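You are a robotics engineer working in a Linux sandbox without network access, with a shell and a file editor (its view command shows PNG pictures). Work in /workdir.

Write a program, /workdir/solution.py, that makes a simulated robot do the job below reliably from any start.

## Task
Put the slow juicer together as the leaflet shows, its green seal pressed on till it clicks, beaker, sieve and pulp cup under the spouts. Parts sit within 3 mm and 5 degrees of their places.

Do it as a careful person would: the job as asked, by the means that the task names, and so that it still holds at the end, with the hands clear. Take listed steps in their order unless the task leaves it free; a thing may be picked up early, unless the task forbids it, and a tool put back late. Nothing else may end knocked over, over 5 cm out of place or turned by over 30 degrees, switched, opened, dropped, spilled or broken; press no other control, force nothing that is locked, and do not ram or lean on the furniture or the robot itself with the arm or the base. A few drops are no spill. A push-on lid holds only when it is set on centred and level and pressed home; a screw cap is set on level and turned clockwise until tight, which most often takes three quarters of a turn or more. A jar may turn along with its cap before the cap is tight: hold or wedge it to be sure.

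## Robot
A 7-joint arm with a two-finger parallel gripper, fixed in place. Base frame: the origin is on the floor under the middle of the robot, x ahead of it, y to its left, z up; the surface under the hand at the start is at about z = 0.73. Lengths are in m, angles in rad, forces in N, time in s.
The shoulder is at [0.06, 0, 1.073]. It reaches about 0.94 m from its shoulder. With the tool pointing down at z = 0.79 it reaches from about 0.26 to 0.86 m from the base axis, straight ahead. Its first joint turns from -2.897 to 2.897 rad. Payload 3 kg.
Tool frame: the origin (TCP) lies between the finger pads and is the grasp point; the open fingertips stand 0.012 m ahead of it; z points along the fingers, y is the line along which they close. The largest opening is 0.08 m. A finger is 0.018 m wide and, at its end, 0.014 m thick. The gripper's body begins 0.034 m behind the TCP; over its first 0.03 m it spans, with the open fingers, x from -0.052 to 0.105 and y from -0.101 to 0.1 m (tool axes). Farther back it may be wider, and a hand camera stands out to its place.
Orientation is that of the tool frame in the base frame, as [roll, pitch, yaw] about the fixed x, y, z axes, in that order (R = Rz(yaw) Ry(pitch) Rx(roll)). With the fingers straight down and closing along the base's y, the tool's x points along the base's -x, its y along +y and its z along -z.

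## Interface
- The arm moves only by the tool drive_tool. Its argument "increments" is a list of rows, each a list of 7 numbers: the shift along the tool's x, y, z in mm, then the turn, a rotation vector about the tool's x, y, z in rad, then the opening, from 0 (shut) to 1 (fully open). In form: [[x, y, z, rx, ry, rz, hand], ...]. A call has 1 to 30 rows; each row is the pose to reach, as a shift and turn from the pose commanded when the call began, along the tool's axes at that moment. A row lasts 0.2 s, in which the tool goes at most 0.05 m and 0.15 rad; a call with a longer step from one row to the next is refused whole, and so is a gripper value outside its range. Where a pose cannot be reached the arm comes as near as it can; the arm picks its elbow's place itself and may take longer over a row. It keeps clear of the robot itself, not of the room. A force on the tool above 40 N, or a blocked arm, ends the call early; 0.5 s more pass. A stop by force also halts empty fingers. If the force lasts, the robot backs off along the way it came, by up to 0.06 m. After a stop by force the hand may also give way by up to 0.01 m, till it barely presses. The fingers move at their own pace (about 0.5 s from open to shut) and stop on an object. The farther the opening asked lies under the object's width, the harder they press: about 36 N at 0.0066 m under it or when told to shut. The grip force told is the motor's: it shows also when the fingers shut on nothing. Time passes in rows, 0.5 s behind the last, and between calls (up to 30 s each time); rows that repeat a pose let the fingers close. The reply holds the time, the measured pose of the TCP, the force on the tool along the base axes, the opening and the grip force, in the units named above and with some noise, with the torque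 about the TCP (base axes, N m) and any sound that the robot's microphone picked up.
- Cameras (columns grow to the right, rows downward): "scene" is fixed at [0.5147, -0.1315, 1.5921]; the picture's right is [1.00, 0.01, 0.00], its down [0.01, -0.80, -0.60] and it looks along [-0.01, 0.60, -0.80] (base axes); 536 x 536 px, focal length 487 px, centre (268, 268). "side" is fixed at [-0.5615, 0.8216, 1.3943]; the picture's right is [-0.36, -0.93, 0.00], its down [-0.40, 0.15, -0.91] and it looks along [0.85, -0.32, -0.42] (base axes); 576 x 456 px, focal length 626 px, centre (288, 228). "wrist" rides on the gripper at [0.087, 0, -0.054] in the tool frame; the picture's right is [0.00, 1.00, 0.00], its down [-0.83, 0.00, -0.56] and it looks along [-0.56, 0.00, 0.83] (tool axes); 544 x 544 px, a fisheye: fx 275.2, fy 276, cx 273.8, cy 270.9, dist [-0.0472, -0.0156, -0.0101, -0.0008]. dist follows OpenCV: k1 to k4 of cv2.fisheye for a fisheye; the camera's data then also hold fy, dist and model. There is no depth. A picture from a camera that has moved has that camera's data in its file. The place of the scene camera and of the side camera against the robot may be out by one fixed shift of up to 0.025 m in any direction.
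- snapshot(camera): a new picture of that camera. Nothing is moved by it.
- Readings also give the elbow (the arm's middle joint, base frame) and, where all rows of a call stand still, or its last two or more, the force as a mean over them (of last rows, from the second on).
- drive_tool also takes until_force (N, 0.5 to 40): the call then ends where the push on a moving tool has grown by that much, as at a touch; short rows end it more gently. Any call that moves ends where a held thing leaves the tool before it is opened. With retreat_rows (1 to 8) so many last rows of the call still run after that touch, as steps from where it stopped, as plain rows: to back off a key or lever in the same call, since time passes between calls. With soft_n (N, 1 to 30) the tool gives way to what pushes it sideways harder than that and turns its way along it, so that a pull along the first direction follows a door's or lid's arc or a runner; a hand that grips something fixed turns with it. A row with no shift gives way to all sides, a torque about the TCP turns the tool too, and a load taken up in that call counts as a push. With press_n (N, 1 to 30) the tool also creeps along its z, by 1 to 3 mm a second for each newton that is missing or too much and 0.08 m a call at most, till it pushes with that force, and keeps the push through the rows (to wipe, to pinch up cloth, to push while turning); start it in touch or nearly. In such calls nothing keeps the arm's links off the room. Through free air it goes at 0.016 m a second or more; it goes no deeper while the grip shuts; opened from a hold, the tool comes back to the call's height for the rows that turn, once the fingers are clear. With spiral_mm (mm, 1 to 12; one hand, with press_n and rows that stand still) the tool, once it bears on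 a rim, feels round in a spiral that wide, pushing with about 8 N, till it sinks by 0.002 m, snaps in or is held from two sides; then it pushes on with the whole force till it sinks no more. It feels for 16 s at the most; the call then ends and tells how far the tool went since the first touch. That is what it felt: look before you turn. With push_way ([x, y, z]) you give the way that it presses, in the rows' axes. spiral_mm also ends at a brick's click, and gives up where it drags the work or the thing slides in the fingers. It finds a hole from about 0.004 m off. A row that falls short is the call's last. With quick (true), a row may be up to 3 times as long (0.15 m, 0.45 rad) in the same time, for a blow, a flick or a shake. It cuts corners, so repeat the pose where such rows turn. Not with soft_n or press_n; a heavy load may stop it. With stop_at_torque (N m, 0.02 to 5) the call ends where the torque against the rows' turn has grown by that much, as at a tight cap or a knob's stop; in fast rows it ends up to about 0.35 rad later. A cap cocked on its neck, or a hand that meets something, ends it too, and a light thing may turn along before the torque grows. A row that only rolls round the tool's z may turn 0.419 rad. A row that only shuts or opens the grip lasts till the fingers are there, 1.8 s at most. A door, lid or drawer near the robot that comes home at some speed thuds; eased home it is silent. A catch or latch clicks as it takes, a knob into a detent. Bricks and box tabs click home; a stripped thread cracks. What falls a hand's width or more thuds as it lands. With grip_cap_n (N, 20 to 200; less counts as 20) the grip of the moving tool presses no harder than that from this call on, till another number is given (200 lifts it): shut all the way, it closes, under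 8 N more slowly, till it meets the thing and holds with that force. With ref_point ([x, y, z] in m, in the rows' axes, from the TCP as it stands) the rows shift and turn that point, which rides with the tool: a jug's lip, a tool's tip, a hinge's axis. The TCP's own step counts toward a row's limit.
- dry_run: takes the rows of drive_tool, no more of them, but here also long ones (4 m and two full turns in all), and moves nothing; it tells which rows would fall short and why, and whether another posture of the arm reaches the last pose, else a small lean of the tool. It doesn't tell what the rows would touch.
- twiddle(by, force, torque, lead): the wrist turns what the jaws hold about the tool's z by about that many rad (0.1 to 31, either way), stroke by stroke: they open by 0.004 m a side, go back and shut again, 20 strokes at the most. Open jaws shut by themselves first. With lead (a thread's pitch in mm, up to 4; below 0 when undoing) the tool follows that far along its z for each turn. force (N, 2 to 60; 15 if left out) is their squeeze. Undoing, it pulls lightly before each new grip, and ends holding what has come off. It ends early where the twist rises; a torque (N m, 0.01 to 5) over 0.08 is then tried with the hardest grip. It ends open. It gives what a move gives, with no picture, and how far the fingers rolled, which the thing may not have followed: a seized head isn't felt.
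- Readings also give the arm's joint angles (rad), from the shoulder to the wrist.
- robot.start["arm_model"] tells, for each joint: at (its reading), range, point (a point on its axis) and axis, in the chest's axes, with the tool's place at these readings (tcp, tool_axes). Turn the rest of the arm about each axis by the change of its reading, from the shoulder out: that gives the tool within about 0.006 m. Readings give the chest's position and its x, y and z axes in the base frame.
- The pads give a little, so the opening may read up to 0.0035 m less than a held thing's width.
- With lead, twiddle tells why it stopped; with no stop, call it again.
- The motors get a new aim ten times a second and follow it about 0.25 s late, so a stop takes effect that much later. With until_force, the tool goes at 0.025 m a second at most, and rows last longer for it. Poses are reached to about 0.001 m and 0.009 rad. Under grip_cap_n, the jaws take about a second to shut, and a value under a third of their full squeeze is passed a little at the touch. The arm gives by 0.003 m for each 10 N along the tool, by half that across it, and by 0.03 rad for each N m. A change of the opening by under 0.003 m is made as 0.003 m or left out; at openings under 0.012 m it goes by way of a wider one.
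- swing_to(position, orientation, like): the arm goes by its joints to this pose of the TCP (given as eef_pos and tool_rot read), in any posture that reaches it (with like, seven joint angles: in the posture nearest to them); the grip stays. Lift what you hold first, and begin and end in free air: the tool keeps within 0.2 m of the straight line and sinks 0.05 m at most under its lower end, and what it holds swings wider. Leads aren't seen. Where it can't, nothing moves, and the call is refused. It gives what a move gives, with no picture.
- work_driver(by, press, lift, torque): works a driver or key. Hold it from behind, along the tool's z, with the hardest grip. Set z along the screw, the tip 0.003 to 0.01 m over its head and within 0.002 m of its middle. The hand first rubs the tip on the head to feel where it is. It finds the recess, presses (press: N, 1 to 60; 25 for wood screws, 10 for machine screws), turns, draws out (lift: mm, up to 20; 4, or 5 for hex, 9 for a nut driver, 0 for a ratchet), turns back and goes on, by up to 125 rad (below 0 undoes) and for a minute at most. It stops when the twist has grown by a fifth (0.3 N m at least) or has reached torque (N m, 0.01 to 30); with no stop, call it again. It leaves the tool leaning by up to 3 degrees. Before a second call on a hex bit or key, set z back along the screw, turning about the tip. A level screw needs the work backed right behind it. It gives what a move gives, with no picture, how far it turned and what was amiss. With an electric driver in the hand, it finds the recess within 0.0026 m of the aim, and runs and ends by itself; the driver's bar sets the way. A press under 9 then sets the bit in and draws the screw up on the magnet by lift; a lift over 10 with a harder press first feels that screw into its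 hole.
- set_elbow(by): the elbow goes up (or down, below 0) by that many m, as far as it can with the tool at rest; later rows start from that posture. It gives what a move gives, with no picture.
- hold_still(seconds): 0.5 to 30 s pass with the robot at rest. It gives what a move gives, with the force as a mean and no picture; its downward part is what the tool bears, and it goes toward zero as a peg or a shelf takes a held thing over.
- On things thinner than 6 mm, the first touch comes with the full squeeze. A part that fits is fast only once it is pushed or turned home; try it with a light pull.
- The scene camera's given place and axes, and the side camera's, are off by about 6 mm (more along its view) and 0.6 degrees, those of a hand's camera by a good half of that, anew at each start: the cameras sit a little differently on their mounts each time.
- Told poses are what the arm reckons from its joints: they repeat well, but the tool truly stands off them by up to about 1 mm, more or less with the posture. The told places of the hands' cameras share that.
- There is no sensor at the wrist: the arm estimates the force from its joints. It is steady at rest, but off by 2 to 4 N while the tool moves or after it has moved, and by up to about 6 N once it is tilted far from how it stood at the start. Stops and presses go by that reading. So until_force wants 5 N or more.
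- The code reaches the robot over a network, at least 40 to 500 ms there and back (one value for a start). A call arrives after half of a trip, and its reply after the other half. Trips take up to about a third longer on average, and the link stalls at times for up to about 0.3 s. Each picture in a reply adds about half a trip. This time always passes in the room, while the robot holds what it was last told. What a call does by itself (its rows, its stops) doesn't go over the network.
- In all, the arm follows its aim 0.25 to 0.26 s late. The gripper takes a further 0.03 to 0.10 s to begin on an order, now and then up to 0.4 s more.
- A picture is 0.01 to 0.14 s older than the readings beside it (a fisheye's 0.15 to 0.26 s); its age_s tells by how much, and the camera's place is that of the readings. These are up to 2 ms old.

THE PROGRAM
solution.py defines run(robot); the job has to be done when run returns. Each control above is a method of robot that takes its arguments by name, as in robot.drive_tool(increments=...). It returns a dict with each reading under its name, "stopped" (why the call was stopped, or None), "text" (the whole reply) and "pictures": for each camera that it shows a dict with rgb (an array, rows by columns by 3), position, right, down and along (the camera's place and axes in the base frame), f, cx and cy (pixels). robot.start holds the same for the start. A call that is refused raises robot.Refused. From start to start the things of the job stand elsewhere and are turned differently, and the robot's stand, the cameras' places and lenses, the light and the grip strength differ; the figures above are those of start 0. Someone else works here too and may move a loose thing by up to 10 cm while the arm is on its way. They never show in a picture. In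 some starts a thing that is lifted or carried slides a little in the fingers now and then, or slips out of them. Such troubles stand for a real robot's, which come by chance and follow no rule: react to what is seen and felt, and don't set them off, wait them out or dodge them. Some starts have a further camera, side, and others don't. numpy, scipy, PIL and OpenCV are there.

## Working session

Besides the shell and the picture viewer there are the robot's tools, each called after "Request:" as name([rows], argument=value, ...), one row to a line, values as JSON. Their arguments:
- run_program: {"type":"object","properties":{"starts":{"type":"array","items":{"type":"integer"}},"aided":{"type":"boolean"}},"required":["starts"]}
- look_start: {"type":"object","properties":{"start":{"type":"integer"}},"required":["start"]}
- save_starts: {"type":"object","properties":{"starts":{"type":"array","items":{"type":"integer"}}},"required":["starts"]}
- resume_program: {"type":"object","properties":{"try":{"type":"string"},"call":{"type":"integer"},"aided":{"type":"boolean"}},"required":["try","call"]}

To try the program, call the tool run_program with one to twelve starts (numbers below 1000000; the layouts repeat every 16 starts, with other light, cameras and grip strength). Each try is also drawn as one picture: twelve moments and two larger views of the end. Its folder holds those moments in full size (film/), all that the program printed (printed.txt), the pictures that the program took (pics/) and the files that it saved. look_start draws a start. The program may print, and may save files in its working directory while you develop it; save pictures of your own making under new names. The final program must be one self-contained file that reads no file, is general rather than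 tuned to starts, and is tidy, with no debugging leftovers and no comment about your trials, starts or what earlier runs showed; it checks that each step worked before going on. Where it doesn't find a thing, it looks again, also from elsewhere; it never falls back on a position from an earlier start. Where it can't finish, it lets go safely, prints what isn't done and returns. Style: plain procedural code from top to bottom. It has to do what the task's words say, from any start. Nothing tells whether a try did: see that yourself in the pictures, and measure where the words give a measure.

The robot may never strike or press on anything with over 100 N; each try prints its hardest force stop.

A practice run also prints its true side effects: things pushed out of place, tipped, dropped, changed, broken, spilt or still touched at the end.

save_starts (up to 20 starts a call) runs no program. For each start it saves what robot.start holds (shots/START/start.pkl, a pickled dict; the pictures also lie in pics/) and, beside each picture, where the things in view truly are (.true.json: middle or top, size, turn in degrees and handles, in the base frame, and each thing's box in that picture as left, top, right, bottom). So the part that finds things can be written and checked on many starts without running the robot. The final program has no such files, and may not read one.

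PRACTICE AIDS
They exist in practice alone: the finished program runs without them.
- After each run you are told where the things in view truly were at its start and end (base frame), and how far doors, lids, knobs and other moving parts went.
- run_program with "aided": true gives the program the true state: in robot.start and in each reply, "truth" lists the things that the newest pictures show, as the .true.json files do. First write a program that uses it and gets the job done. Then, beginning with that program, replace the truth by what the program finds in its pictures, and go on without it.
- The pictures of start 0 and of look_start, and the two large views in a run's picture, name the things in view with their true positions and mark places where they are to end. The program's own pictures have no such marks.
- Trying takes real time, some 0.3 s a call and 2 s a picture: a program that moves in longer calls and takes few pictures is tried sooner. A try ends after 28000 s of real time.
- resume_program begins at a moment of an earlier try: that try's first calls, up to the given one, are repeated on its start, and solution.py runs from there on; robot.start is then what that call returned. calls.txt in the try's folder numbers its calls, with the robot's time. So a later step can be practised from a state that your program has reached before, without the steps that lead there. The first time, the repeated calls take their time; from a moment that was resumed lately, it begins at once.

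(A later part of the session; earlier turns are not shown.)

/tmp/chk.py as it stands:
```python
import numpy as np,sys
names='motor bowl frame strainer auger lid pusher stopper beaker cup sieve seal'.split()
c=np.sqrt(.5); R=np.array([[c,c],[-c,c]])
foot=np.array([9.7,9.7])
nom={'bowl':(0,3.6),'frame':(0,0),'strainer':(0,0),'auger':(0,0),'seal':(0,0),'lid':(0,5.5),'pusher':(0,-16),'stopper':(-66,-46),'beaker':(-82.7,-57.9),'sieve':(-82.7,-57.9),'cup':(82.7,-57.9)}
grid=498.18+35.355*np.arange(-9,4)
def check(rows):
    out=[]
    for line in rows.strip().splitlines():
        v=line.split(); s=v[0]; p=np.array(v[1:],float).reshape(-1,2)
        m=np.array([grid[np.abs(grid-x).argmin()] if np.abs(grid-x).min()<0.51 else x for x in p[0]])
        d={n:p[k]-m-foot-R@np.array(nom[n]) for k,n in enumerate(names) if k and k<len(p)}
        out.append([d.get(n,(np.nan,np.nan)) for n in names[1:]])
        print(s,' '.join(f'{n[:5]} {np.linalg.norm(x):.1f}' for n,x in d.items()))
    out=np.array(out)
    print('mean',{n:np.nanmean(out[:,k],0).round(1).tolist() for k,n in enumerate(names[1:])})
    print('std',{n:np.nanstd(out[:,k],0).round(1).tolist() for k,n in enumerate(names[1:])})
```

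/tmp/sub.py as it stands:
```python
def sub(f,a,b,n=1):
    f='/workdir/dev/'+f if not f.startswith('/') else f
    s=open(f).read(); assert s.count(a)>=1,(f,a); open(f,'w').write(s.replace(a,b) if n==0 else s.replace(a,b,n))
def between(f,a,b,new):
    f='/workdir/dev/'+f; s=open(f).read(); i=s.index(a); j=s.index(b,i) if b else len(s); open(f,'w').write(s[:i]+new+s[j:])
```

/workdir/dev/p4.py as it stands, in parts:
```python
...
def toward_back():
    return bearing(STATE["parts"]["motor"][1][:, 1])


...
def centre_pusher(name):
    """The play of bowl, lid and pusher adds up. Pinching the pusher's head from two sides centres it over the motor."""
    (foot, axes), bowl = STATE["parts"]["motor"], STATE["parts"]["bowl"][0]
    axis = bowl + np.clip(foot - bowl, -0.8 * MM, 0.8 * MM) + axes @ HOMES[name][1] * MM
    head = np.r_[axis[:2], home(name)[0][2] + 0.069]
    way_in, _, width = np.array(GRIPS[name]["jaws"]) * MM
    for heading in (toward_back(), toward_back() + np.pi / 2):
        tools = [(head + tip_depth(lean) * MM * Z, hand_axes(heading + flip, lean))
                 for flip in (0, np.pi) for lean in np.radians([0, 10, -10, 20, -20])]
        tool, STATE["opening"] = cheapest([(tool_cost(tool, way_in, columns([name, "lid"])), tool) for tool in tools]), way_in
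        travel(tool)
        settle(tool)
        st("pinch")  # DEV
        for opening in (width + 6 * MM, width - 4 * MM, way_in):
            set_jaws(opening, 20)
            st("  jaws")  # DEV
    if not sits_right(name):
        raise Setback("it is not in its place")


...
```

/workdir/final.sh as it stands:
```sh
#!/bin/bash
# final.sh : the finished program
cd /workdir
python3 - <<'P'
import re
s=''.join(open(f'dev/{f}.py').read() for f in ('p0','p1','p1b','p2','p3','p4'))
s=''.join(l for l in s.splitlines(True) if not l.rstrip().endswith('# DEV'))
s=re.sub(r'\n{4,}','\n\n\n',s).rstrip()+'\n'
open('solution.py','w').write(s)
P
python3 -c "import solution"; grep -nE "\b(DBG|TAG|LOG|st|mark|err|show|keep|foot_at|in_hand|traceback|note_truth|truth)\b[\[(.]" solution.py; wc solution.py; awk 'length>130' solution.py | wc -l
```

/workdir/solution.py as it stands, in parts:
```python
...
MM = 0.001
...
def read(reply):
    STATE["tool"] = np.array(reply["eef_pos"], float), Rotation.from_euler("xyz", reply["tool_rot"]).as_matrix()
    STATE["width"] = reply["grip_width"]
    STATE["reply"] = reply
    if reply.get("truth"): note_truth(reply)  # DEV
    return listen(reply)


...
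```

```bash
cd /workdir; ls -d runs/07[7-9]*; cat runs/079*/log.txt
```

```text
runs/079_start215
   inspect pusher [-0.6  0.1 -1.2] [-0.   0.2 -0. ] 0.61 err [ 2.1  0.7 -0.1]
      truth pusher ([0.531, 0.392, 0.989], -22.0, 0, [0.95, 1.028])
      truth motor ([0.534, 0.392, 0.812], -45.0, 0, [0.73, 0.895])
      truth bowl ([0.546, 0.405, 0.892], -46.0, 0, [0.852, 0.932])
      truth lid ([0.547, 0.407, 0.968], -46.0, 0, [0.921, 1.016])
      truth auger ([0.543, 0.402, 0.9], -6.0, 0, [0.862, 0.937])
   pinch t 1110.8 p [0.5331, 0.3913, 1.0307] F [-1.2, -0.6, -0.4] w 0.064 0.1
     jaws t 1112.8 p [0.533, 0.3913, 1.0306] F [-0.7, -1.0, -0.3] w 0.049 0.0
     jaws t 1114.9 p [0.5331, 0.3913, 1.0306] F [-0.7, -0.9, -0.3] w 0.043 18.0
     jaws t 1116.9 p [0.5331, 0.3914, 1.0306] F [-0.7, -1.0, -0.3] w 0.064 0.1
   pinch t 1136.6 p [0.5339, 0.3915, 1.0312] F [-1.6, -0.6, -0.1] w 0.064 0.0
     jaws t 1138.5 p [0.5339, 0.3915, 1.0312] F [-1.6, -0.5, 0.0] w 0.0495 0.0
     jaws t 1140.5 p [0.5339, 0.3915, 1.0312] F [-1.6, -0.5, 0.0] w 0.043 17.0
     jaws t 1142.4 p [0.5338, 0.3915, 1.0312] F [-1.6, -0.5, -0.1] w 0.064 0.1
   inspect pusher [ 1.2  0.1 -0.7] [ 0.1 -0.  -0. ] 0.68 err [ 0.1  0.7 -0.1]
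      truth pusher ([0.533, 0.392, 0.989], -22.0, 0, [0.95, 1.028])
      truth motor ([0.534, 0.392, 0.812], -45.0, 0, [0.73, 0.895])
      truth bowl ([0.546, 0.405, 0.892], -46.0, 0, [0.852, 0.932])
      truth lid ([0.548, 0.407, 0.968], -46.0, 0, [0.921, 1.016])
      truth auger ([0.543, 0.402, 0.9], -6.0, 0, [0.862, 0.937])
```

```bash
cd /workdir; python3 - <<'P'
exec(open('/tmp/sub.py').read())
sub('p4.py','np.clip(foot - bowl, -0.8 * MM, 0.8 * MM)','np.clip(foot - bowl, -1.2 * MM, 1.2 * MM)')
sub('p4.py','''    for heading in (toward_back(), toward_back() + np.pi / 2):
        tools = [(head''','''    for heading in toward_back() + np.radians([0, 90, 0]):
        tools = [(head''')
P
./final.sh; cp solution.py dev/final_v3.py; diff dev/final_v2.py solution.py
```

```text
 1411  8844 65778 solution.py
0
788c788
<     foot, views, bare = STATE["parts"]["motor"][0], [], STATE["fitted"] == ["motor"]
---
>     (foot, axes), views, bare = STATE["parts"]["motor"], [], STATE["fitted"] == ["motor"]
794a795
>     views += [overview(foot + aside * axes[:, 0]) for aside in (0.26, -0.26)]  # these tell the motor's turn from the mount's
1266a1268,1286
> # ---------------------------------------------------------------- the pusher
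> def centre_pusher(name):
>     """The play of bowl, lid and pusher adds up. Pinching the pusher's head from two sides centres it over the motor."""
>     (foot, axes), bowl = STATE["parts"]["motor"], STATE["parts"]["bowl"][0]
>     axis = bowl + np.clip(foot - bowl, -1.2 * MM, 1.2 * MM) + axes @ HOMES[name][1] * MM
>     head = np.r_[axis[:2], home(name)[0][2] + 0.069]
>     way_in, _, width = np.array(GRIPS[name]["jaws"]) * MM
>     for heading in toward_back() + np.radians([0, 90, 0]):
>         tools = [(head + tip_depth(lean) * MM * Z, hand_axes(heading + flip, lean))
>                  for flip in (0, np.pi) for lean in np.radians([0, 10, -10, 20, -20])]
>         tool, STATE["opening"] = cheapest([(tool_cost(tool, way_in, columns([name, "lid"])), tool) for tool in tools]), way_in
>         travel(tool)
>         settle(tool)
>         for opening in (width + 6 * MM, width - 4 * MM, way_in):
>             set_jaws(opening, 20)
>     if not sits_right(name):
>         raise Setback("it is not in its place")
> 
> 
1269,1270c1289,1291
< # How a part is put in, how that is checked, and how it is then pressed home.
< METHODS = {"stopper": (put_stopper, see_stopper, push_stopper_home), "seal": (put_seal, see_seal, click_seal)}
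---
> # How a part is put in, how that is checked, and how it is then brought home.
> METHODS = {"stopper": (put_stopper, see_stopper, push_stopper_home), "seal": (put_seal, see_seal, click_seal),
>            "pusher": (put_plain, sits_right, centre_pusher)}
```

Request:
run_program(starts=[416,417,418,419,420,421,422,426,427,428,429,430])

```text
start 416: the program ran to its end; ended at 1224 s after 608 calls; force stops 0; side effects: none; picture: runs/080_start416/film.png
truly, at the start (base frame, m): juicer motor middle [0.463, 0.392, 0.812], turned -45.0 degrees; juicer bowl middle [0.182, 0.521, 0.774], turned -45.0 degrees; wiper frame middle [0.243, 0.641, 0.762], turned -45.0 degrees; juicer strainer middle [0.358, 0.576, 0.765], turned -45.0 degrees; auger middle [0.617, 0.08, 0.771], turned -28.0 degrees; chute lid middle [0.535, 0.159, 0.781], turned -45.0 degrees; fruit pusher middle [0.778, 0.212, 0.773], turned -45.0 degrees; spout stopper middle [0.17, 0.372, 0.739], turned -41.0 degrees; juice beaker middle [0.603, 0.26, 0.775], turned -45.0 degrees; pulp cup middle [0.674, 0.175, 0.775], turned -45.0 degrees; froth sieve middle [0.738, 0.286, 0.747], turned -118.0 degrees; green seal middle [0.559, 0.64, 0.734], turned -107.0 degrees; left draining tray middle [0.26, 0.568, 0.736], turned -45.0 degrees
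truly, at the end (base frame, m): juicer motor middle [0.463, 0.392, 0.812], turned -45.0 degrees; juicer bowl middle [0.476, 0.404, 0.892], turned -44.0 degrees; wiper frame middle [0.473, 0.401, 0.89], turned -48.0 degrees; juicer strainer middle [0.474, 0.401, 0.893], turned 16.0 degrees; auger middle [0.472, 0.401, 0.9], turned -1.0 degrees; chute lid middle [0.478, 0.406, 0.968], turned -44.0 degrees; fruit pusher middle [0.462, 0.391, 0.989], turned -51.0 degrees; spout stopper middle [0.394, 0.414, 0.89], turned 12.0 degrees; juice beaker middle [0.373, 0.419, 0.779], turned -90.0 degrees; pulp cup middle [0.49, 0.302, 0.779], turned -10.0 degrees; froth sieve middle [0.374, 0.419, 0.817], turned -23.0 degrees; green seal middle [0.473, 0.401, 0.867], turned -113.0 degrees
truly, parts that move: coffee mill drawer slides from 0 (shut) to 70 (open) mm: -0 at the start, -0 to -0 on the way, -0 at the end; coffee mill crank turns from 0 (shut) to 360 (open) degrees: -0 at the start, -0 to -0 on the way, -0 at the end
strainer: it is no longer where it was.
The juicer is put together.

start 417: the program ran to its end; ended at 1252 s after 545 calls; force stops 0; side effects: none; picture: runs/080_start417/film.png
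truly, at the start (base frame, m): juicer motor middle [0.534, 0.392, 0.812], turned -45.0 degrees; juicer bowl middle [0.253, 0.521, 0.774], turned -45.0 degrees; wiper frame middle [0.313, 0.641, 0.762], turned -45.0 degrees; juicer strainer middle [0.429, 0.576, 0.765], turned -45.0 degrees; auger middle [0.687, 0.056, 0.771], turned -45.0 degrees; chute lid middle [0.606, 0.159, 0.781], turned -45.0 degrees; fruit pusher middle [0.849, 0.212, 0.773], turned -45.0 degrees; spout stopper middle [0.378, 0.477, 0.745], turned -45.0 degrees; juice beaker middle [0.674, 0.26, 0.775], turned -45.0 degrees; pulp cup middle [0.745, 0.175, 0.775], turned -45.0 degrees; froth sieve middle [0.793, 0.3, 0.747], turned 145.0 degrees; green seal middle [0.366, 0.731, 0.738], turned -78.0 degrees
truly, at the end (base frame, m): juicer motor middle [0.534, 0.392, 0.812], turned -45.0 degrees; juicer bowl middle [0.546, 0.403, 0.892], turned -45.0 degrees; wiper frame middle [0.542, 0.4, 0.89], turned -40.0 degrees; juicer strainer middle [0.544, 0.4, 0.893], turned -41.0 degrees; auger middle [0.543, 0.401, 0.9], turned 2.0 degrees; chute lid middle [0.547, 0.404, 0.968], turned -44.0 degrees; fruit pusher middle [0.532, 0.389, 0.989], turned -20.0 degrees; spout stopper middle [0.464, 0.414, 0.891], turned -79.0 degrees; juice beaker middle [0.444, 0.418, 0.779], turned -80.0 degrees; pulp cup middle [0.561, 0.302, 0.779], turned 0.0 degrees; froth sieve middle [0.445, 0.418, 0.817], turned -170.0 degrees; green seal middle [0.543, 0.401, 0.867], turned -116.0 degrees
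truly, parts that move: coffee mill drawer slides from 0 (shut) to 70 (open) mm: -0 at the start, -0 to -0 on the way, -0 at the end
The juicer is put together.

start 418: the program ran to its end; ended at 1106 s after 591 calls; force stops 0; side effects: none; picture: runs/080_start418/film.png
truly, at the start (base frame, m): juicer motor middle [0.392, 0.392, 0.812], turned -45.0 degrees; juicer bowl middle [0.111, 0.521, 0.774], turned -45.0 degrees; wiper frame middle [0.172, 0.641, 0.762], turned -45.0 degrees; juicer strainer middle [0.287, 0.576, 0.765], turned -45.0 degrees; auger middle [0.542, 0.048, 0.771], turned -46.0 degrees; chute lid middle [0.464, 0.153, 0.781], turned -46.0 degrees; fruit pusher middle [0.708, 0.2, 0.773], turned -46.0 degrees; spout stopper middle [0.157, 0.343, 0.741], turned -155.0 degrees; juice beaker middle [0.535, 0.252, 0.775], turned -46.0 degrees; pulp cup middle [0.631, 0.122, 0.775], turned 169.0 degrees; froth sieve middle [0.64, 0.283, 0.747], turned -46.0 degrees; green seal middle [0.342, 0.755, 0.734], turned 103.0 degrees; left draining tray middle [0.189, 0.568, 0.736], turned -45.0 degrees
truly, at the end (base frame, m): juicer motor middle [0.392, 0.392, 0.812], turned -45.0 degrees; juicer bowl middle [0.404, 0.404, 0.892], turned -45.0 degrees; wiper frame middle [0.401, 0.401, 0.89], turned -50.0 degrees; juicer strainer middle [0.401, 0.401, 0.893], turned -51.0 degrees; auger middle [0.401, 0.402, 0.9], turned -91.0 degrees; chute lid middle [0.406, 0.407, 0.968], turned -45.0 degrees; fruit pusher middle [0.39, 0.392, 0.989], turned -51.0 degrees; spout stopper middle [0.322, 0.416, 0.89], turned 142.0 degrees; juice beaker middle [0.3, 0.419, 0.779], turned -92.0 degrees; pulp cup middle [0.419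, 0.302, 0.779], turned -156.0 degrees; froth sieve middle [0.3, 0.419, 0.817], turned -111.0 degrees; green seal middle [0.401, 0.402, 0.867], turned 102.0 degrees
truly, parts that move: coffee mill drawer slides from 0 (shut) to 70 (open) mm: -0 at the start, -0 to -0 on the way, -0 at the end; coffee mill crank turns from 0 (shut) to 360 (open) degrees: -0 at the start, -0 to -0 on the way, -0 at the end
The juicer is put together.

start 419: the program ran to its end; ended at 1021 s after 527 calls; force stops 0; side effects: none; picture: runs/080_start419/film.png
truly, at the start (base frame, m): juicer motor middle [0.534, 0.392, 0.812], turned -45.0 degrees; juicer bowl middle [0.253, 0.521, 0.774], turned -45.0 degrees; wiper frame middle [0.313, 0.641, 0.762], turned -45.0 degrees; juicer strainer middle [0.429, 0.576, 0.765], turned -45.0 degrees; auger middle [0.716, 0.073, 0.771], turned 7.0 degrees; chute lid middle [0.606, 0.159, 0.781], turned -45.0 degrees; fruit pusher middle [0.849, 0.212, 0.773], turned -45.0 degrees; spout stopper middle [0.378, 0.477, 0.745], turned -45.0 degrees; juice beaker middle [0.674, 0.26, 0.775], turned -45.0 degrees; pulp cup middle [0.771, 0.178, 0.775], turned 133.0 degrees; froth sieve middle [0.796, 0.303, 0.747], turned -170.0 degrees; green seal middle [0.531, 0.685, 0.734], turned 176.0 degrees
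truly, at the end (base frame, m): juicer motor middle [0.534, 0.392, 0.812], turned -45.0 degrees; juicer bowl middle [0.547, 0.404, 0.892], turned -45.0 degrees; wiper frame middle [0.544, 0.402, 0.89], turned -40.0 degrees; juicer strainer middle [0.544, 0.401, 0.893], turned -40.0 degrees; auger middle [0.543, 0.402, 0.9], turned 22.0 degrees; chute lid middle [0.548, 0.406, 0.968], turned -46.0 degrees; fruit pusher middle [0.532, 0.391, 0.989], turned -20.0 degrees; spout stopper middle [0.464, 0.415, 0.89], turned -78.0 degrees; juice beaker middle [0.444, 0.419, 0.779], turned -20.0 degrees; pulp cup middle [0.562, 0.302, 0.779], turned 178.0 degrees; froth sieve middle [0.445, 0.419, 0.817], turned -123.0 degrees; green seal middle [0.544, 0.401, 0.867], turned -42.0 degrees
truly, parts that move: coffee mill drawer slides from 0 (shut) to 70 (open) mm: -0 at the start, -0 to -0 on the way, -0 at the end
beaker: it is no longer where it was.
The juicer is put together.

start 420: the program ran to its end; ended at 1057 s after 552 calls; force stops 0; side effects: none; picture: runs/080_start420/film.png
truly, at the start (base frame, m): juicer motor middle [0.498, 0.427, 0.812], turned -45.0 degrees; juicer bowl middle [0.217, 0.556, 0.774], turned -45.0 degrees; wiper frame middle [0.278, 0.677, 0.762], turned -45.0 degrees; juicer strainer middle [0.393, 0.611, 0.765], turned -45.0 degrees; auger middle [0.651, 0.091, 0.771], turned -45.0 degrees; chute lid middle [0.57, 0.194, 0.781], turned -45.0 degrees; fruit pusher middle [0.813, 0.247, 0.773], turned -45.0 degrees; spout stopper middle [0.252, 0.428, 0.745], turned -93.0 degrees; juice beaker middle [0.639, 0.295, 0.775], turned -45.0 degrees; pulp cup middle [0.703, 0.161, 0.775], turned -140.0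 degrees; froth sieve middle [0.742, 0.328, 0.747], turned -45.0 degrees; green seal middle [0.438, 0.783, 0.734], turned -138.0 degrees; left draining tray middle [0.295, 0.603, 0.736], turned -45.0 degrees
truly, at the end (base frame, m): juicer motor middle [0.498, 0.428, 0.812], turned -45.0 degrees; juicer bowl middle [0.511, 0.44, 0.892], turned -45.0 degrees; wiper frame middle [0.508, 0.437, 0.89], turned -50.0 degrees; juicer strainer middle [0.509, 0.437, 0.893], turned -50.0 degrees; auger middle [0.507, 0.437, 0.9], turned -4.0 degrees; chute lid middle [0.512, 0.44, 0.968], turned -45.0 degrees; fruit pusher middle [0.497, 0.425, 0.989], turned -52.0 degrees; spout stopper middle [0.429, 0.452, 0.891], turned -127.0 degrees; juice beaker middle [0.409, 0.453, 0.779], turned -91.0 degrees; pulp cup middle [0.525, 0.337, 0.779], turned -44.0 degrees; froth sieve middle [0.409, 0.453, 0.817], turned -40.0 degrees; green seal middle [0.508, 0.437, 0.867], turned 142.0 degrees
truly, parts that move: coffee mill crank turns from 0 (shut) to 360 (open) degrees: -0 at the start, -0 to -0 on the way, -0 at the end; pepper mill crank turns from 0 (shut) to 360 (open) degrees: 0 at the start, 0 to 0 on the way, 0 at the end
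cup: it is no longer where it was.
The juicer is put together.

start 421: the program ran to its end; ended at 1093 s after 507 calls; force stops 0; side effects: none; picture: runs/080_start421/film.png
truly, at the start (base frame, m): juicer motor middle [0.392, 0.392, 0.812], turned -45.0 degrees; juicer bowl middle [0.111, 0.521, 0.774], turned -45.0 degrees; wiper frame middle [0.172, 0.641, 0.762], turned -45.0 degrees; juicer strainer middle [0.287, 0.576, 0.765], turned -45.0 degrees; auger middle [0.545, 0.056, 0.771], turned -45.0 degrees; chute lid middle [0.464, 0.159, 0.781], turned -45.0 degrees; fruit pusher middle [0.718, 0.22, 0.773], turned 9.0 degrees; spout stopper middle [0.237, 0.477, 0.745], turned -45.0 degrees; juice beaker middle [0.532, 0.26, 0.775], turned -45.0 degrees; pulp cup middle [0.611, 0.144, 0.775], turned -145.0 degrees; froth sieve middle [0.636, 0.293, 0.747], turned -45.0 degrees; green seal middle [0.377, 0.678, 0.734], turned 168.0 degrees; right draining tray middle [0.568, 0.189, 0.736], turned -45.0 degrees
truly, at the end (base frame, m): juicer motor middle [0.392, 0.392, 0.812], turned -45.0 degrees; juicer bowl middle [0.405, 0.405, 0.892], turned -45.0 degrees; wiper frame middle [0.402, 0.402, 0.89], turned -50.0 degrees; juicer strainer middle [0.403, 0.403, 0.893], turned -50.0 degrees; auger middle [0.401, 0.402, 0.9], turned -3.0 degrees; chute lid middle [0.405, 0.406, 0.968], turned -45.0 degrees; fruit pusher middle [0.391, 0.391, 0.989], turned 5.0 degrees; spout stopper middle [0.322, 0.417, 0.89], turned -78.0 degrees; juice beaker middle [0.302, 0.419, 0.779], turned -94.0 degrees; pulp cup middle [0.419, 0.302, 0.779], turned -109.0 degrees; froth sieve middle [0.303, 0.419, 0.817], turned -20.0 degrees
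truly, parts that move: coffee mill crank turns from 0 (shut) to 360 (open) degrees: -0 at the start, -0 to -0 on the way, -0 at the end; coffee mill drawer slides from 0 (shut) to 70 (open) mm: -0 at the start, -0 to -0 on the way, -0 at the end
The juicer is put together.

start 422: the program ran to its end; ended at 1082 s after 556 calls; force stops 0; side effects: none; picture: runs/080_start422/film.png
truly, at the start (base frame, m): juicer motor middle [0.427, 0.357, 0.812], turned -45.0 degrees; juicer bowl middle [0.147, 0.486, 0.774], turned -45.0 degrees; wiper frame middle [0.207, 0.606, 0.762], turned -45.0 degrees; juicer strainer middle [0.322, 0.54, 0.765], turned -45.0 degrees; auger middle [0.554, 0.025, 0.771], turned 39.0 degrees; chute lid middle [0.5, 0.123, 0.781], turned -45.0 degrees; fruit pusher middle [0.742, 0.177, 0.773], turned -45.0 degrees; spout stopper middle [0.272, 0.442, 0.745], turned -45.0 degrees; juice beaker middle [0.568, 0.224, 0.775], turned -45.0 degrees; pulp cup middle [0.674, 0.114, 0.775], turned 172.0 degrees; froth sieve middle [0.672, 0.257, 0.747], turned -45.0 degrees; green seal middle [0.438, 0.619, 0.734], turned 44.0 degrees; right draining tray middle [0.603, 0.153, 0.736], turned -45.0 degrees
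truly, at the end (base frame, m): juicer motor middle [0.428, 0.357, 0.812], turned -45.0 degrees; juicer bowl middle [0.441, 0.368, 0.892], turned -45.0 degrees; wiper frame middle [0.438, 0.366, 0.89], turned -51.0 degrees; juicer strainer middle [0.438, 0.366, 0.893], turned -50.0 degrees; auger middle [0.437, 0.366, 0.9], turned 1.0 degrees; chute lid middle [0.441, 0.369, 0.968], turned -45.0 degrees; fruit pusher middle [0.426, 0.354, 0.989], turned -51.0 degrees; spout stopper middle [0.358, 0.379, 0.89], turned -65.0 degrees; juice beaker middle [0.337, 0.383, 0.779], turned -89.0 degrees; pulp cup middle [0.455, 0.266, 0.779], turned -153.0 degrees; froth sieve middle [0.337, 0.383, 0.817], turned 9.0 degrees; green seal middle [0.438, 0.366, 0.867], turned -114.0 degrees
truly, parts that move: coffee mill drawer slides from 0 (shut) to 70 (open) mm: -0 at the start, -0 to -0 on the way, -0 at the end; coffee mill crank turns from 0 (shut) to 360 (open) degrees: -0 at the start, -0 to -0 on the way, -0 at the end
stopper: it is not between the fingers.
The juicer is put together.

start 426: the program ran to its end; ended at 1430 s after 664 calls; force stops 0; side effects: none; picture: runs/080_start426/film.png
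truly, at the start (base frame, m): juicer motor middle [0.498, 0.357, 0.812], turned -45.0 degrees; juicer bowl middle [0.217, 0.486, 0.774], turned -45.0 degrees; wiper frame middle [0.278, 0.606, 0.762], turned -45.0 degrees; juicer strainer middle [0.393, 0.54, 0.765], turned -45.0 degrees; auger middle [0.654, 0.002, 0.771], turned -26.0 degrees; chute lid middle [0.57, 0.123, 0.781], turned -45.0 degrees; fruit pusher middle [0.813, 0.177, 0.773], turned -45.0 degrees; spout stopper middle [0.343, 0.442, 0.745], turned -45.0 degrees; juice beaker middle [0.639, 0.224, 0.775], turned -45.0 degrees; pulp cup middle [0.709, 0.139, 0.775], turned -45.0 degrees; froth sieve middle [0.742, 0.257, 0.747], turned -45.0 degrees; green seal middle [0.313, 0.696, 0.738], turned 62.0 degrees; right draining tray middle [0.674, 0.153, 0.736], turned -45.0 degrees
truly, at the end (base frame, m): juicer motor middle [0.498, 0.357, 0.812], turned -45.0 degrees; juicer bowl middle [0.51, 0.368, 0.892], turned -44.0 degrees; wiper frame middle [0.507, 0.365, 0.89], turned -59.0 degrees; juicer strainer middle [0.508, 0.366, 0.893], turned -50.0 degrees; auger middle [0.738, 0.264, 0.756], turned 169.0 degrees; chute lid middle [0.57, 0.123, 0.781], turned -45.0 degrees; fruit pusher middle [0.813, 0.177, 0.773], turned -45.0 degrees; spout stopper middle [0.428, 0.379, 0.89], turned -75.0 degrees; juice beaker middle [0.409, 0.384, 0.779], turned -94.0 degrees; pulp cup middle [0.526, 0.267, 0.779], turned -10.0 degrees; froth sieve middle [0.409, 0.383, 0.817], turned -30.0 degrees
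truly, parts that move: pepper mill crank turns from 0 (shut) to 360 (open) degrees: 0 at the start, 0 to 0 on the way, 0 at the end; coffee mill drawer slides from 0 (shut) to 70 (open) mm: -0 at the start, -0 to -0 on the way, -0 at the end
seal: the auger does not sit right in the fingers.
auger: it slipped from the fingers.
auger: it was not found.
auger: it was not found.
auger: it was not found.
auger: it was not found.
auger: it was not found.
Stopped: too many setbacks with the auger. Not done: auger, lid, pusher.

start 427: the program ran to its end; ended at 1158 s after 532 calls; force stops 0; side effects: none; picture: runs/080_start427/film.png
truly, at the start (base frame, m): juicer motor middle [0.534, 0.463, 0.812], turned -45.0 degrees; juicer bowl middle [0.253, 0.592, 0.774], turned -45.0 degrees; wiper frame middle [0.313, 0.712, 0.762], turned -45.0 degrees; juicer strainer middle [0.429, 0.646, 0.765], turned -45.0 degrees; auger middle [0.687, 0.127, 0.771], turned -45.0 degrees; chute lid middle [0.606, 0.229, 0.781], turned -45.0 degrees; fruit pusher middle [0.825, 0.228, 0.773], turned -132.0 degrees; spout stopper middle [0.378, 0.548, 0.745], turned -45.0 degrees; juice beaker middle [0.674, 0.33, 0.775], turned -45.0 degrees; pulp cup middle [0.745, 0.245, 0.775], turned -45.0 degrees; froth sieve middle [0.778, 0.363, 0.747], turned -45.0 degrees; green seal middle [0.55, 0.727, 0.734], turned -11.0 degrees; right draining tray middle [0.709, 0.259, 0.736], turned -45.0 degrees
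truly, at the end (base frame, m): juicer motor middle [0.534, 0.463, 0.812], turned -45.0 degrees; juicer bowl middle [0.546, 0.475, 0.892], turned -45.0 degrees; wiper frame middle [0.544, 0.473, 0.89], turned -40.0 degrees; juicer strainer middle [0.543, 0.473, 0.893], turned -40.0 degrees; auger middle [0.543, 0.472, 0.9], turned 0.0 degrees; chute lid middle [0.547, 0.477, 0.968], turned -45.0 degrees; fruit pusher middle [0.531, 0.462, 0.989], turned -127.0 degrees; spout stopper middle [0.464, 0.487, 0.89], turned -79.0 degrees; juice beaker middle [0.444, 0.49, 0.779], turned -80.0 degrees; pulp cup middle [0.56, 0.373, 0.779], turned 0.0 degrees; froth sieve middle [0.444, 0.491, 0.817], turned -30.0 degrees; green seal middle [0.543, 0.472, 0.867], turned -49.0 degrees
truly, parts that move: coffee mill drawer slides from 0 (shut) to 70 (open) mm: -0 at the start, -0 to -0 on the way, -0 at the end
The juicer is put together.

start 428: the program ran to its end; ended at 1046 s after 549 calls; force stops 0; side effects: none; picture: runs/080_start428/film.png
truly, at the start (base frame, m): juicer motor middle [0.534, 0.321, 0.812], turned -45.0 degrees; juicer bowl middle [0.253, 0.45, 0.774], turned -45.0 degrees; wiper frame middle [0.313, 0.571, 0.762], turned -45.0 degrees; juicer strainer middle [0.429, 0.505, 0.765], turned -45.0 degrees; auger middle [0.687, -0.015, 0.771], turned -45.0 degrees; chute lid middle [0.606, 0.088, 0.781], turned -45.0 degrees; fruit pusher middle [0.849, 0.115, 0.773], turned 31.0 degrees; spout stopper middle [0.378, 0.407, 0.745], turned -45.0 degrees; juice beaker middle [0.674, 0.189, 0.775], turned -45.0 degrees; pulp cup middle [0.745, 0.104, 0.775], turned -45.0 degrees; froth sieve middle [0.778, 0.222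, 0.747], turned -45.0 degrees; green seal middle [0.59, 0.612, 0.734], turned -143.0 degrees
truly, at the end (base frame, m): juicer motor middle [0.534, 0.321, 0.812], turned -45.0 degrees; juicer bowl middle [0.547, 0.334, 0.892], turned -45.0 degrees; wiper frame middle [0.544, 0.331, 0.89], turned -50.0 degrees; juicer strainer middle [0.544, 0.331, 0.893], turned -50.0 degrees; auger middle [0.543, 0.33, 0.9], turned -24.0 degrees; chute lid middle [0.547, 0.334, 0.968], turned -45.0 degrees; fruit pusher middle [0.532, 0.318, 0.989], turned 85.0 degrees; spout stopper middle [0.464, 0.345, 0.89], turned -80.0 degrees; juice beaker middle [0.444, 0.349, 0.779], turned -80.0 degrees; pulp cup middle [0.561, 0.232, 0.779], turned -10.0 degrees; froth sieve middle [0.445, 0.349, 0.817], turned -110.0 degrees; green seal middle [0.544, 0.331, 0.867], turned -152.0 degrees
truly, parts that move: coffee mill crank turns from 0 (shut) to 360 (open) degrees: -0 at the start, -0 to -0 on the way, -0 at the end; coffee mill drawer slides from 0 (shut) to 70 (open) mm: -0 at the start, -0 to -0 on the way, -0 at the end
pusher: it is no longer where it was.
The juicer is put together.

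start 429: the program ran to its end; ended at 1079 s after 506 calls; force stops 0; side effects: none; picture: runs/080_start429/film.png
truly, at the start (base frame, m): juicer motor middle [0.427, 0.357, 0.812], turned -45.0 degrees; juicer bowl middle [0.147, 0.486, 0.774], turned -45.0 degrees; wiper frame middle [0.207, 0.606, 0.762], turned -45.0 degrees; juicer strainer middle [0.322, 0.54, 0.765], turned -45.0 degrees; auger middle [0.581, 0.021, 0.771], turned -45.0 degrees; chute lid middle [0.5, 0.123, 0.781], turned -45.0 degrees; fruit pusher middle [0.713, 0.153, 0.773], turned -172.0 degrees; spout stopper middle [0.181, 0.346, 0.745], turned 173.0 degrees; juice beaker middle [0.568, 0.224, 0.775], turned -45.0 degrees; pulp cup middle [0.646, 0.093, 0.775], turned -147.0 degrees; froth sieve middle [0.67, 0.27, 0.747], turned 41.0 degrees; green seal middle [0.346, 0.717, 0.734], turned 33.0 degrees; left draining tray middle [0.224, 0.532, 0.736], turned -45.0 degrees
truly, at the end (base frame, m): juicer motor middle [0.427, 0.357, 0.812], turned -45.0 degrees; juicer bowl middle [0.44, 0.369, 0.892], turned -45.0 degrees; wiper frame middle [0.436, 0.366, 0.89], turned -40.0 degrees; juicer strainer middle [0.438, 0.367, 0.893], turned -40.0 degrees; auger middle [0.437, 0.366, 0.9], turned -9.0 degrees; chute lid middle [0.44, 0.37, 0.968], turned -45.0 degrees; fruit pusher middle [0.425, 0.354, 0.989], turned -167.0 degrees; spout stopper middle [0.357, 0.381, 0.89], turned 139.0 degrees; juice beaker middle [0.337, 0.384, 0.779], turned -80.0 degrees; pulp cup middle [0.454, 0.267, 0.779], turned -42.0 degrees; froth sieve middle [0.337, 0.384, 0.817], turned -2.0 degrees; green seal middle [0.437, 0.367, 0.867], turned 20.0 degrees
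truly, parts that move: coffee mill drawer slides from 0 (shut) to 70 (open) mm: -0 at the start, -0 to -0 on the way, -0 at the end
cup: it is no longer where it was.
The juicer is put together.

start 430: the program ran to its end; ended at 979 s after 527 calls; force stops 0; side effects: none; picture: runs/080_start430/film.png
truly, at the start (base frame, m): juicer motor middle [0.427, 0.286, 0.812], turned -45.0 degrees; juicer bowl middle [0.147, 0.415, 0.774], turned -45.0 degrees; wiper frame middle [0.207, 0.535, 0.762], turned -45.0 degrees; juicer strainer middle [0.322, 0.47, 0.765], turned -45.0 degrees; auger middle [0.581, -0.05, 0.771], turned -45.0 degrees; chute lid middle [0.5, 0.053, 0.781], turned -45.0 degrees; fruit pusher middle [0.757, 0.11, 0.773], turned -25.0 degrees; spout stopper middle [0.187, 0.302, 0.745], turned -26.0 degrees; juice beaker middle [0.568, 0.153, 0.775], turned -45.0 degrees; pulp cup middle [0.65, 0.021, 0.775], turned 61.0 degrees; froth sieve middle [0.672, 0.187, 0.747], turned -45.0 degrees; green seal middle [0.432, 0.636, 0.734], turned -147.0 degrees; right draining tray middle [0.603, 0.083, 0.736], turned -45.0 degrees
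truly, at the end (base frame, m): juicer motor middle [0.427, 0.286, 0.812], turned -45.0 degrees; juicer bowl middle [0.44, 0.298, 0.892], turned -46.0 degrees; wiper frame middle [0.438, 0.296, 0.89], turned -41.0 degrees; juicer strainer middle [0.438, 0.296, 0.893], turned -41.0 degrees; auger middle [0.437, 0.296, 0.9], turned -4.0 degrees; chute lid middle [0.442, 0.3, 0.968], turned -45.0 degrees; fruit pusher middle [0.427, 0.285, 0.989], turned -14.0 degrees; spout stopper middle [0.358, 0.311, 0.89], turned -62.0 degrees; juice beaker middle [0.337, 0.314, 0.779], turned -70.0 degrees; pulp cup middle [0.455, 0.196, 0.779], turned 104.0 degrees; froth sieve middle [0.338, 0.314, 0.817], turned -30.0 degrees; green seal middle [0.437, 0.296, 0.867], turned -159.0 degrees
truly, parts that move: coffee mill drawer slides from 0 (shut) to 70 (open) mm: -0 at the start, -0 to -0 on the way, -0 at the end
bowl: it slipped from the fingers.
The juicer is put together.
```

```bash
cd /workdir; python3 - <<'P'
exec(open('/tmp/chk.py').read())
check('''
416 463 392 476 404 473 401 474 401 472 401 478 406 462 391 394 414 373 419 490 302 374 419 473 401
417 534 392 546 403 542 400 544 400 543 401 547 404 532 389 464 414 444 418 561 302 445 418 543 401
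418 392 392 404 404 401 401 401 401 401 402 406 407 390 392 322 416 300 419 419 302 300 419 401 402
419 534 392 547 404 544 402 544 401 543 402 548 406 532 391 464 415 444 419 562 302 445 419 544 401
420 498 428 511 440 508 437 509 437 507 437 512 440 497 425 429 452 409 453 525 337 409 453 508 437
421 392 392 405 405 402 402 403 403 401 402 405 406 391 391 322 417 302 419 419 302 303 419
422 428 357 441 368 438 366 438 366 437 366 441 369 426 354 358 379 337 383 455 266 337 383 438 366
427 534 463 546 475 544 473 543 473 543 472 547 477 531 462 464 487 444 490 560 373 444 491 543 472
428 534 321 547 334 544 331 544 331 543 330 547 334 532 318 464 345 444 349 561 232 445 349 544 331
429 427 357 440 369 436 366 438 367 437 366 440 370 425 354 357 381 337 384 454 267 337 384 437 367
430 427 286 440 298 438 296 438 296 437 296 442 300 427 285 358 311 337 314 455 196 338 314 437 296
''')
P
ls runs/080_start426/pics | grep png | tr '\n' ' '
```

```text
416 bowl 1.0 frame 0.9 strai 1.7 auger 1.0 lid 1.6 pushe 0.9 stopp 2.1 beake 0.4 cup 0.4 sieve 1.0 seal 0.9
417 bowl 1.4 frame 2.2 strai 2.0 auger 0.8 lid 1.7 pushe 1.5 stopp 2.0 beake 1.4 cup 0.5 sieve 1.8 seal 0.8
418 bowl 0.5 frame 1.2 strai 1.2 auger 0.8 lid 1.3 pushe 1.6 stopp 0.6 beake 2.4 cup 0.5 sieve 2.4 seal 0.8
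419 bowl 1.3 frame 0.8 strai 1.1 auger 0.3 lid 0.9 pushe 0.5 stopp 1.0 beake 0.4 cup 1.3 sieve 1.2 seal 1.1
420 bowl 0.6 frame 0.7 strai 1.3 auger 1.1 lid 1.6 pushe 1.5 stopp 0.4 beake 2.3 cup 1.3 sieve 2.3 seal 0.7
421 bowl 0.9 frame 0.3 strai 1.7 auger 0.8 lid 0.8 pushe 0.7 stopp 1.2 beake 0.5 cup 0.5 sieve 0.7
422 bowl 1.3 frame 0.5 strai 0.5 auger 0.8 lid 1.5 pushe 1.2 stopp 1.7 beake 1.6 cup 1.1 sieve 1.6 seal 0.5
427 bowl 0.2 frame 0.9 strai 0.5 auger 0.6 lid 0.6 pushe 1.2 stopp 0.3 beake 0.2 cup 0.8 sieve 1.0 seal 0.6
428 bowl 1.3 frame 0.8 strai 0.8 auger 1.1 lid 1.0 pushe 1.8 stopp 0.3 beake 0.4 cup 0.4 sieve 1.2 seal 0.8
429 bowl 0.3 frame 1.3 strai 1.0 auger 0.5 lid 1.1 pushe 1.4 stopp 1.1 beake 0.8 cup 0.7 sieve 0.8 seal 0.6
430 bowl 0.4 frame 0.9 strai 0.9 auger 0.3 lid 1.0 pushe 1.3 stopp 1.1 beake 1.0 cup 0.4 sieve 0.8 seal 0.3
mean {'bowl': [0.5, -0.3], 'frame': [0.1, -0.4], 'strainer': [0.6, -0.3], 'auger': [-0.5, -0.4], 'lid': [0.1, -0.3], 'pusher': [0.0, -0.2], 'stopper': [-0.2, -0.3], 'beaker': [-0.4, -0.5], 'cup': [-0.1, -0.4], 'sieve': [0.1, -0.4], 'seal': [0.1, -0.3]}
std {'bowl': [0.5, 0.5], 'frame': [0.8, 0.6], 'strainer': [0.6, 0.8], 'auger': [0.3, 0.5], 'lid': [0.7, 1.0], 'pusher': [0.6, 1.1], 'stopper': [0.4, 1.1], 'beaker': [0.8, 0.8], 'cup': [0.5, 0.4], 'sieve': [1.1, 0.9], 'seal': [0.5, 0.5]}
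000_scene.png 000_side.png 000_wrist.png 001_scene.png 006_wrist.png 011_wrist.png 016_wrist.png 021_wrist.png 026_wrist.png 031_wrist.png 036_wrist.png 041_wrist.png 048_wrist.png 053_wrist.png 058_wrist.png 063_wrist.png 068_wrist.png 073_wrist.png 078_wrist.png 090_wrist.png 105_wrist.png 110_wrist.png 115_wrist.png 127_wrist.png 136_wrist.png 141_wrist.png 145_wrist.png 156_wrist.png 165_wrist.png 169_wrist.png 174_wrist.png 183_wrist.png 195_wrist.png 199_wrist.png 204_wrist.png 209_wrist.png 216_wrist.png 232_wrist.png 246_wrist.png 250_wrist.png 265_wrist.png 269_wrist.png 284_wrist.png 288_wrist.png 293_wrist.png 297_wrist.png 313_wrist.png 326_wrist.png 339_wrist.png 344_wrist.png 348_wrist.png 352_wrist.png 361_wrist.png 386_wrist.png 403_wrist.png 417_wrist.png 438_wrist.png 450_wrist.png 454_wrist.png 465_wrist.png 487_wrist.png 491_wrist.png 495_wrist.png 499_wrist.png 503_wrist.png 507_wrist.png 516_wrist.png 526_wrist.png 530_wrist.png 534_wrist.png 543_wrist.png 554_wrist.png 558_wrist.png 562_wrist.png 573_wrist.png 577_wrist.png 581_wrist.png 585_wrist.png 589_wrist.png 593_wrist.png 597_wrist.png 602_wrist.png 607_wrist.png 611_wrist.png 615_wrist.png 619_wrist.png 623_wrist.png 627_wrist.png 631_wrist.png 637_wrist.png 641_wrist.png 645_wrist.png 649_wrist.png 653_wrist.png 657_wrist.png 661_wrist.png 666_wrist.png 671_wrist.png 675_wrist.png 679_wrist.png 683_wrist.png 687_wrist.png 691_wrist.png 696_wrist.png 700_wrist.png 704_wrist.png 708_wrist.png 713_wrist.png 717_wrist.png 721_wrist.png 
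```

View /workdir/runs/080_start426/film.png

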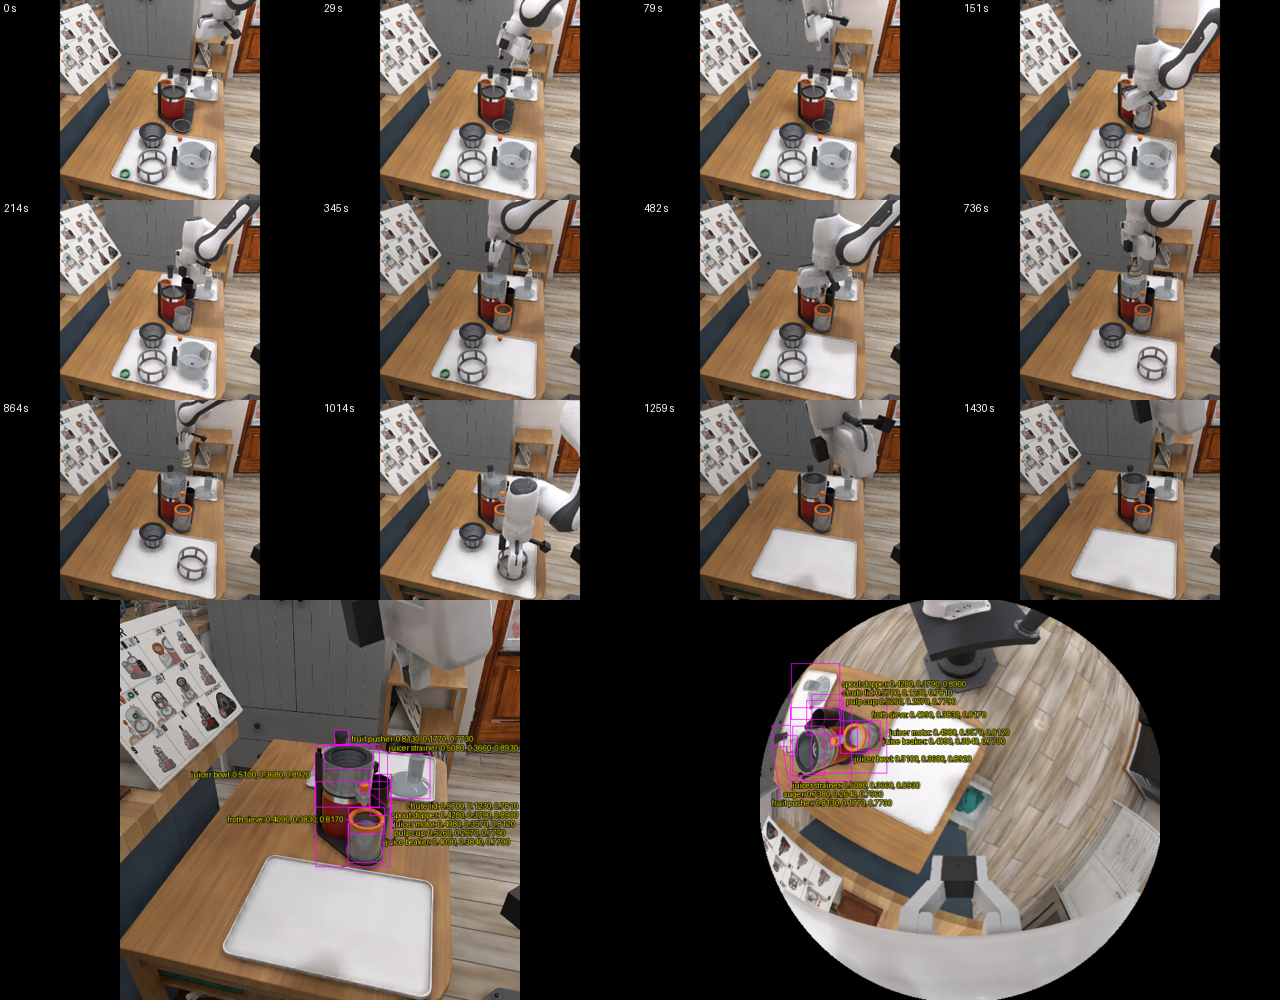

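Request:
save_starts(starts=[418,420,426])

```text
shots/418: start.pkl, pics/000_scene.true.json, pics/000_wrist.true.json, pics/000_side.true.json
shots/420: start.pkl, pics/000_scene.true.json, pics/000_wrist.true.json, pics/000_side.true.json
shots/426: start.pkl, pics/000_scene.true.json, pics/000_wrist.true.json, pics/000_side.true.json
```

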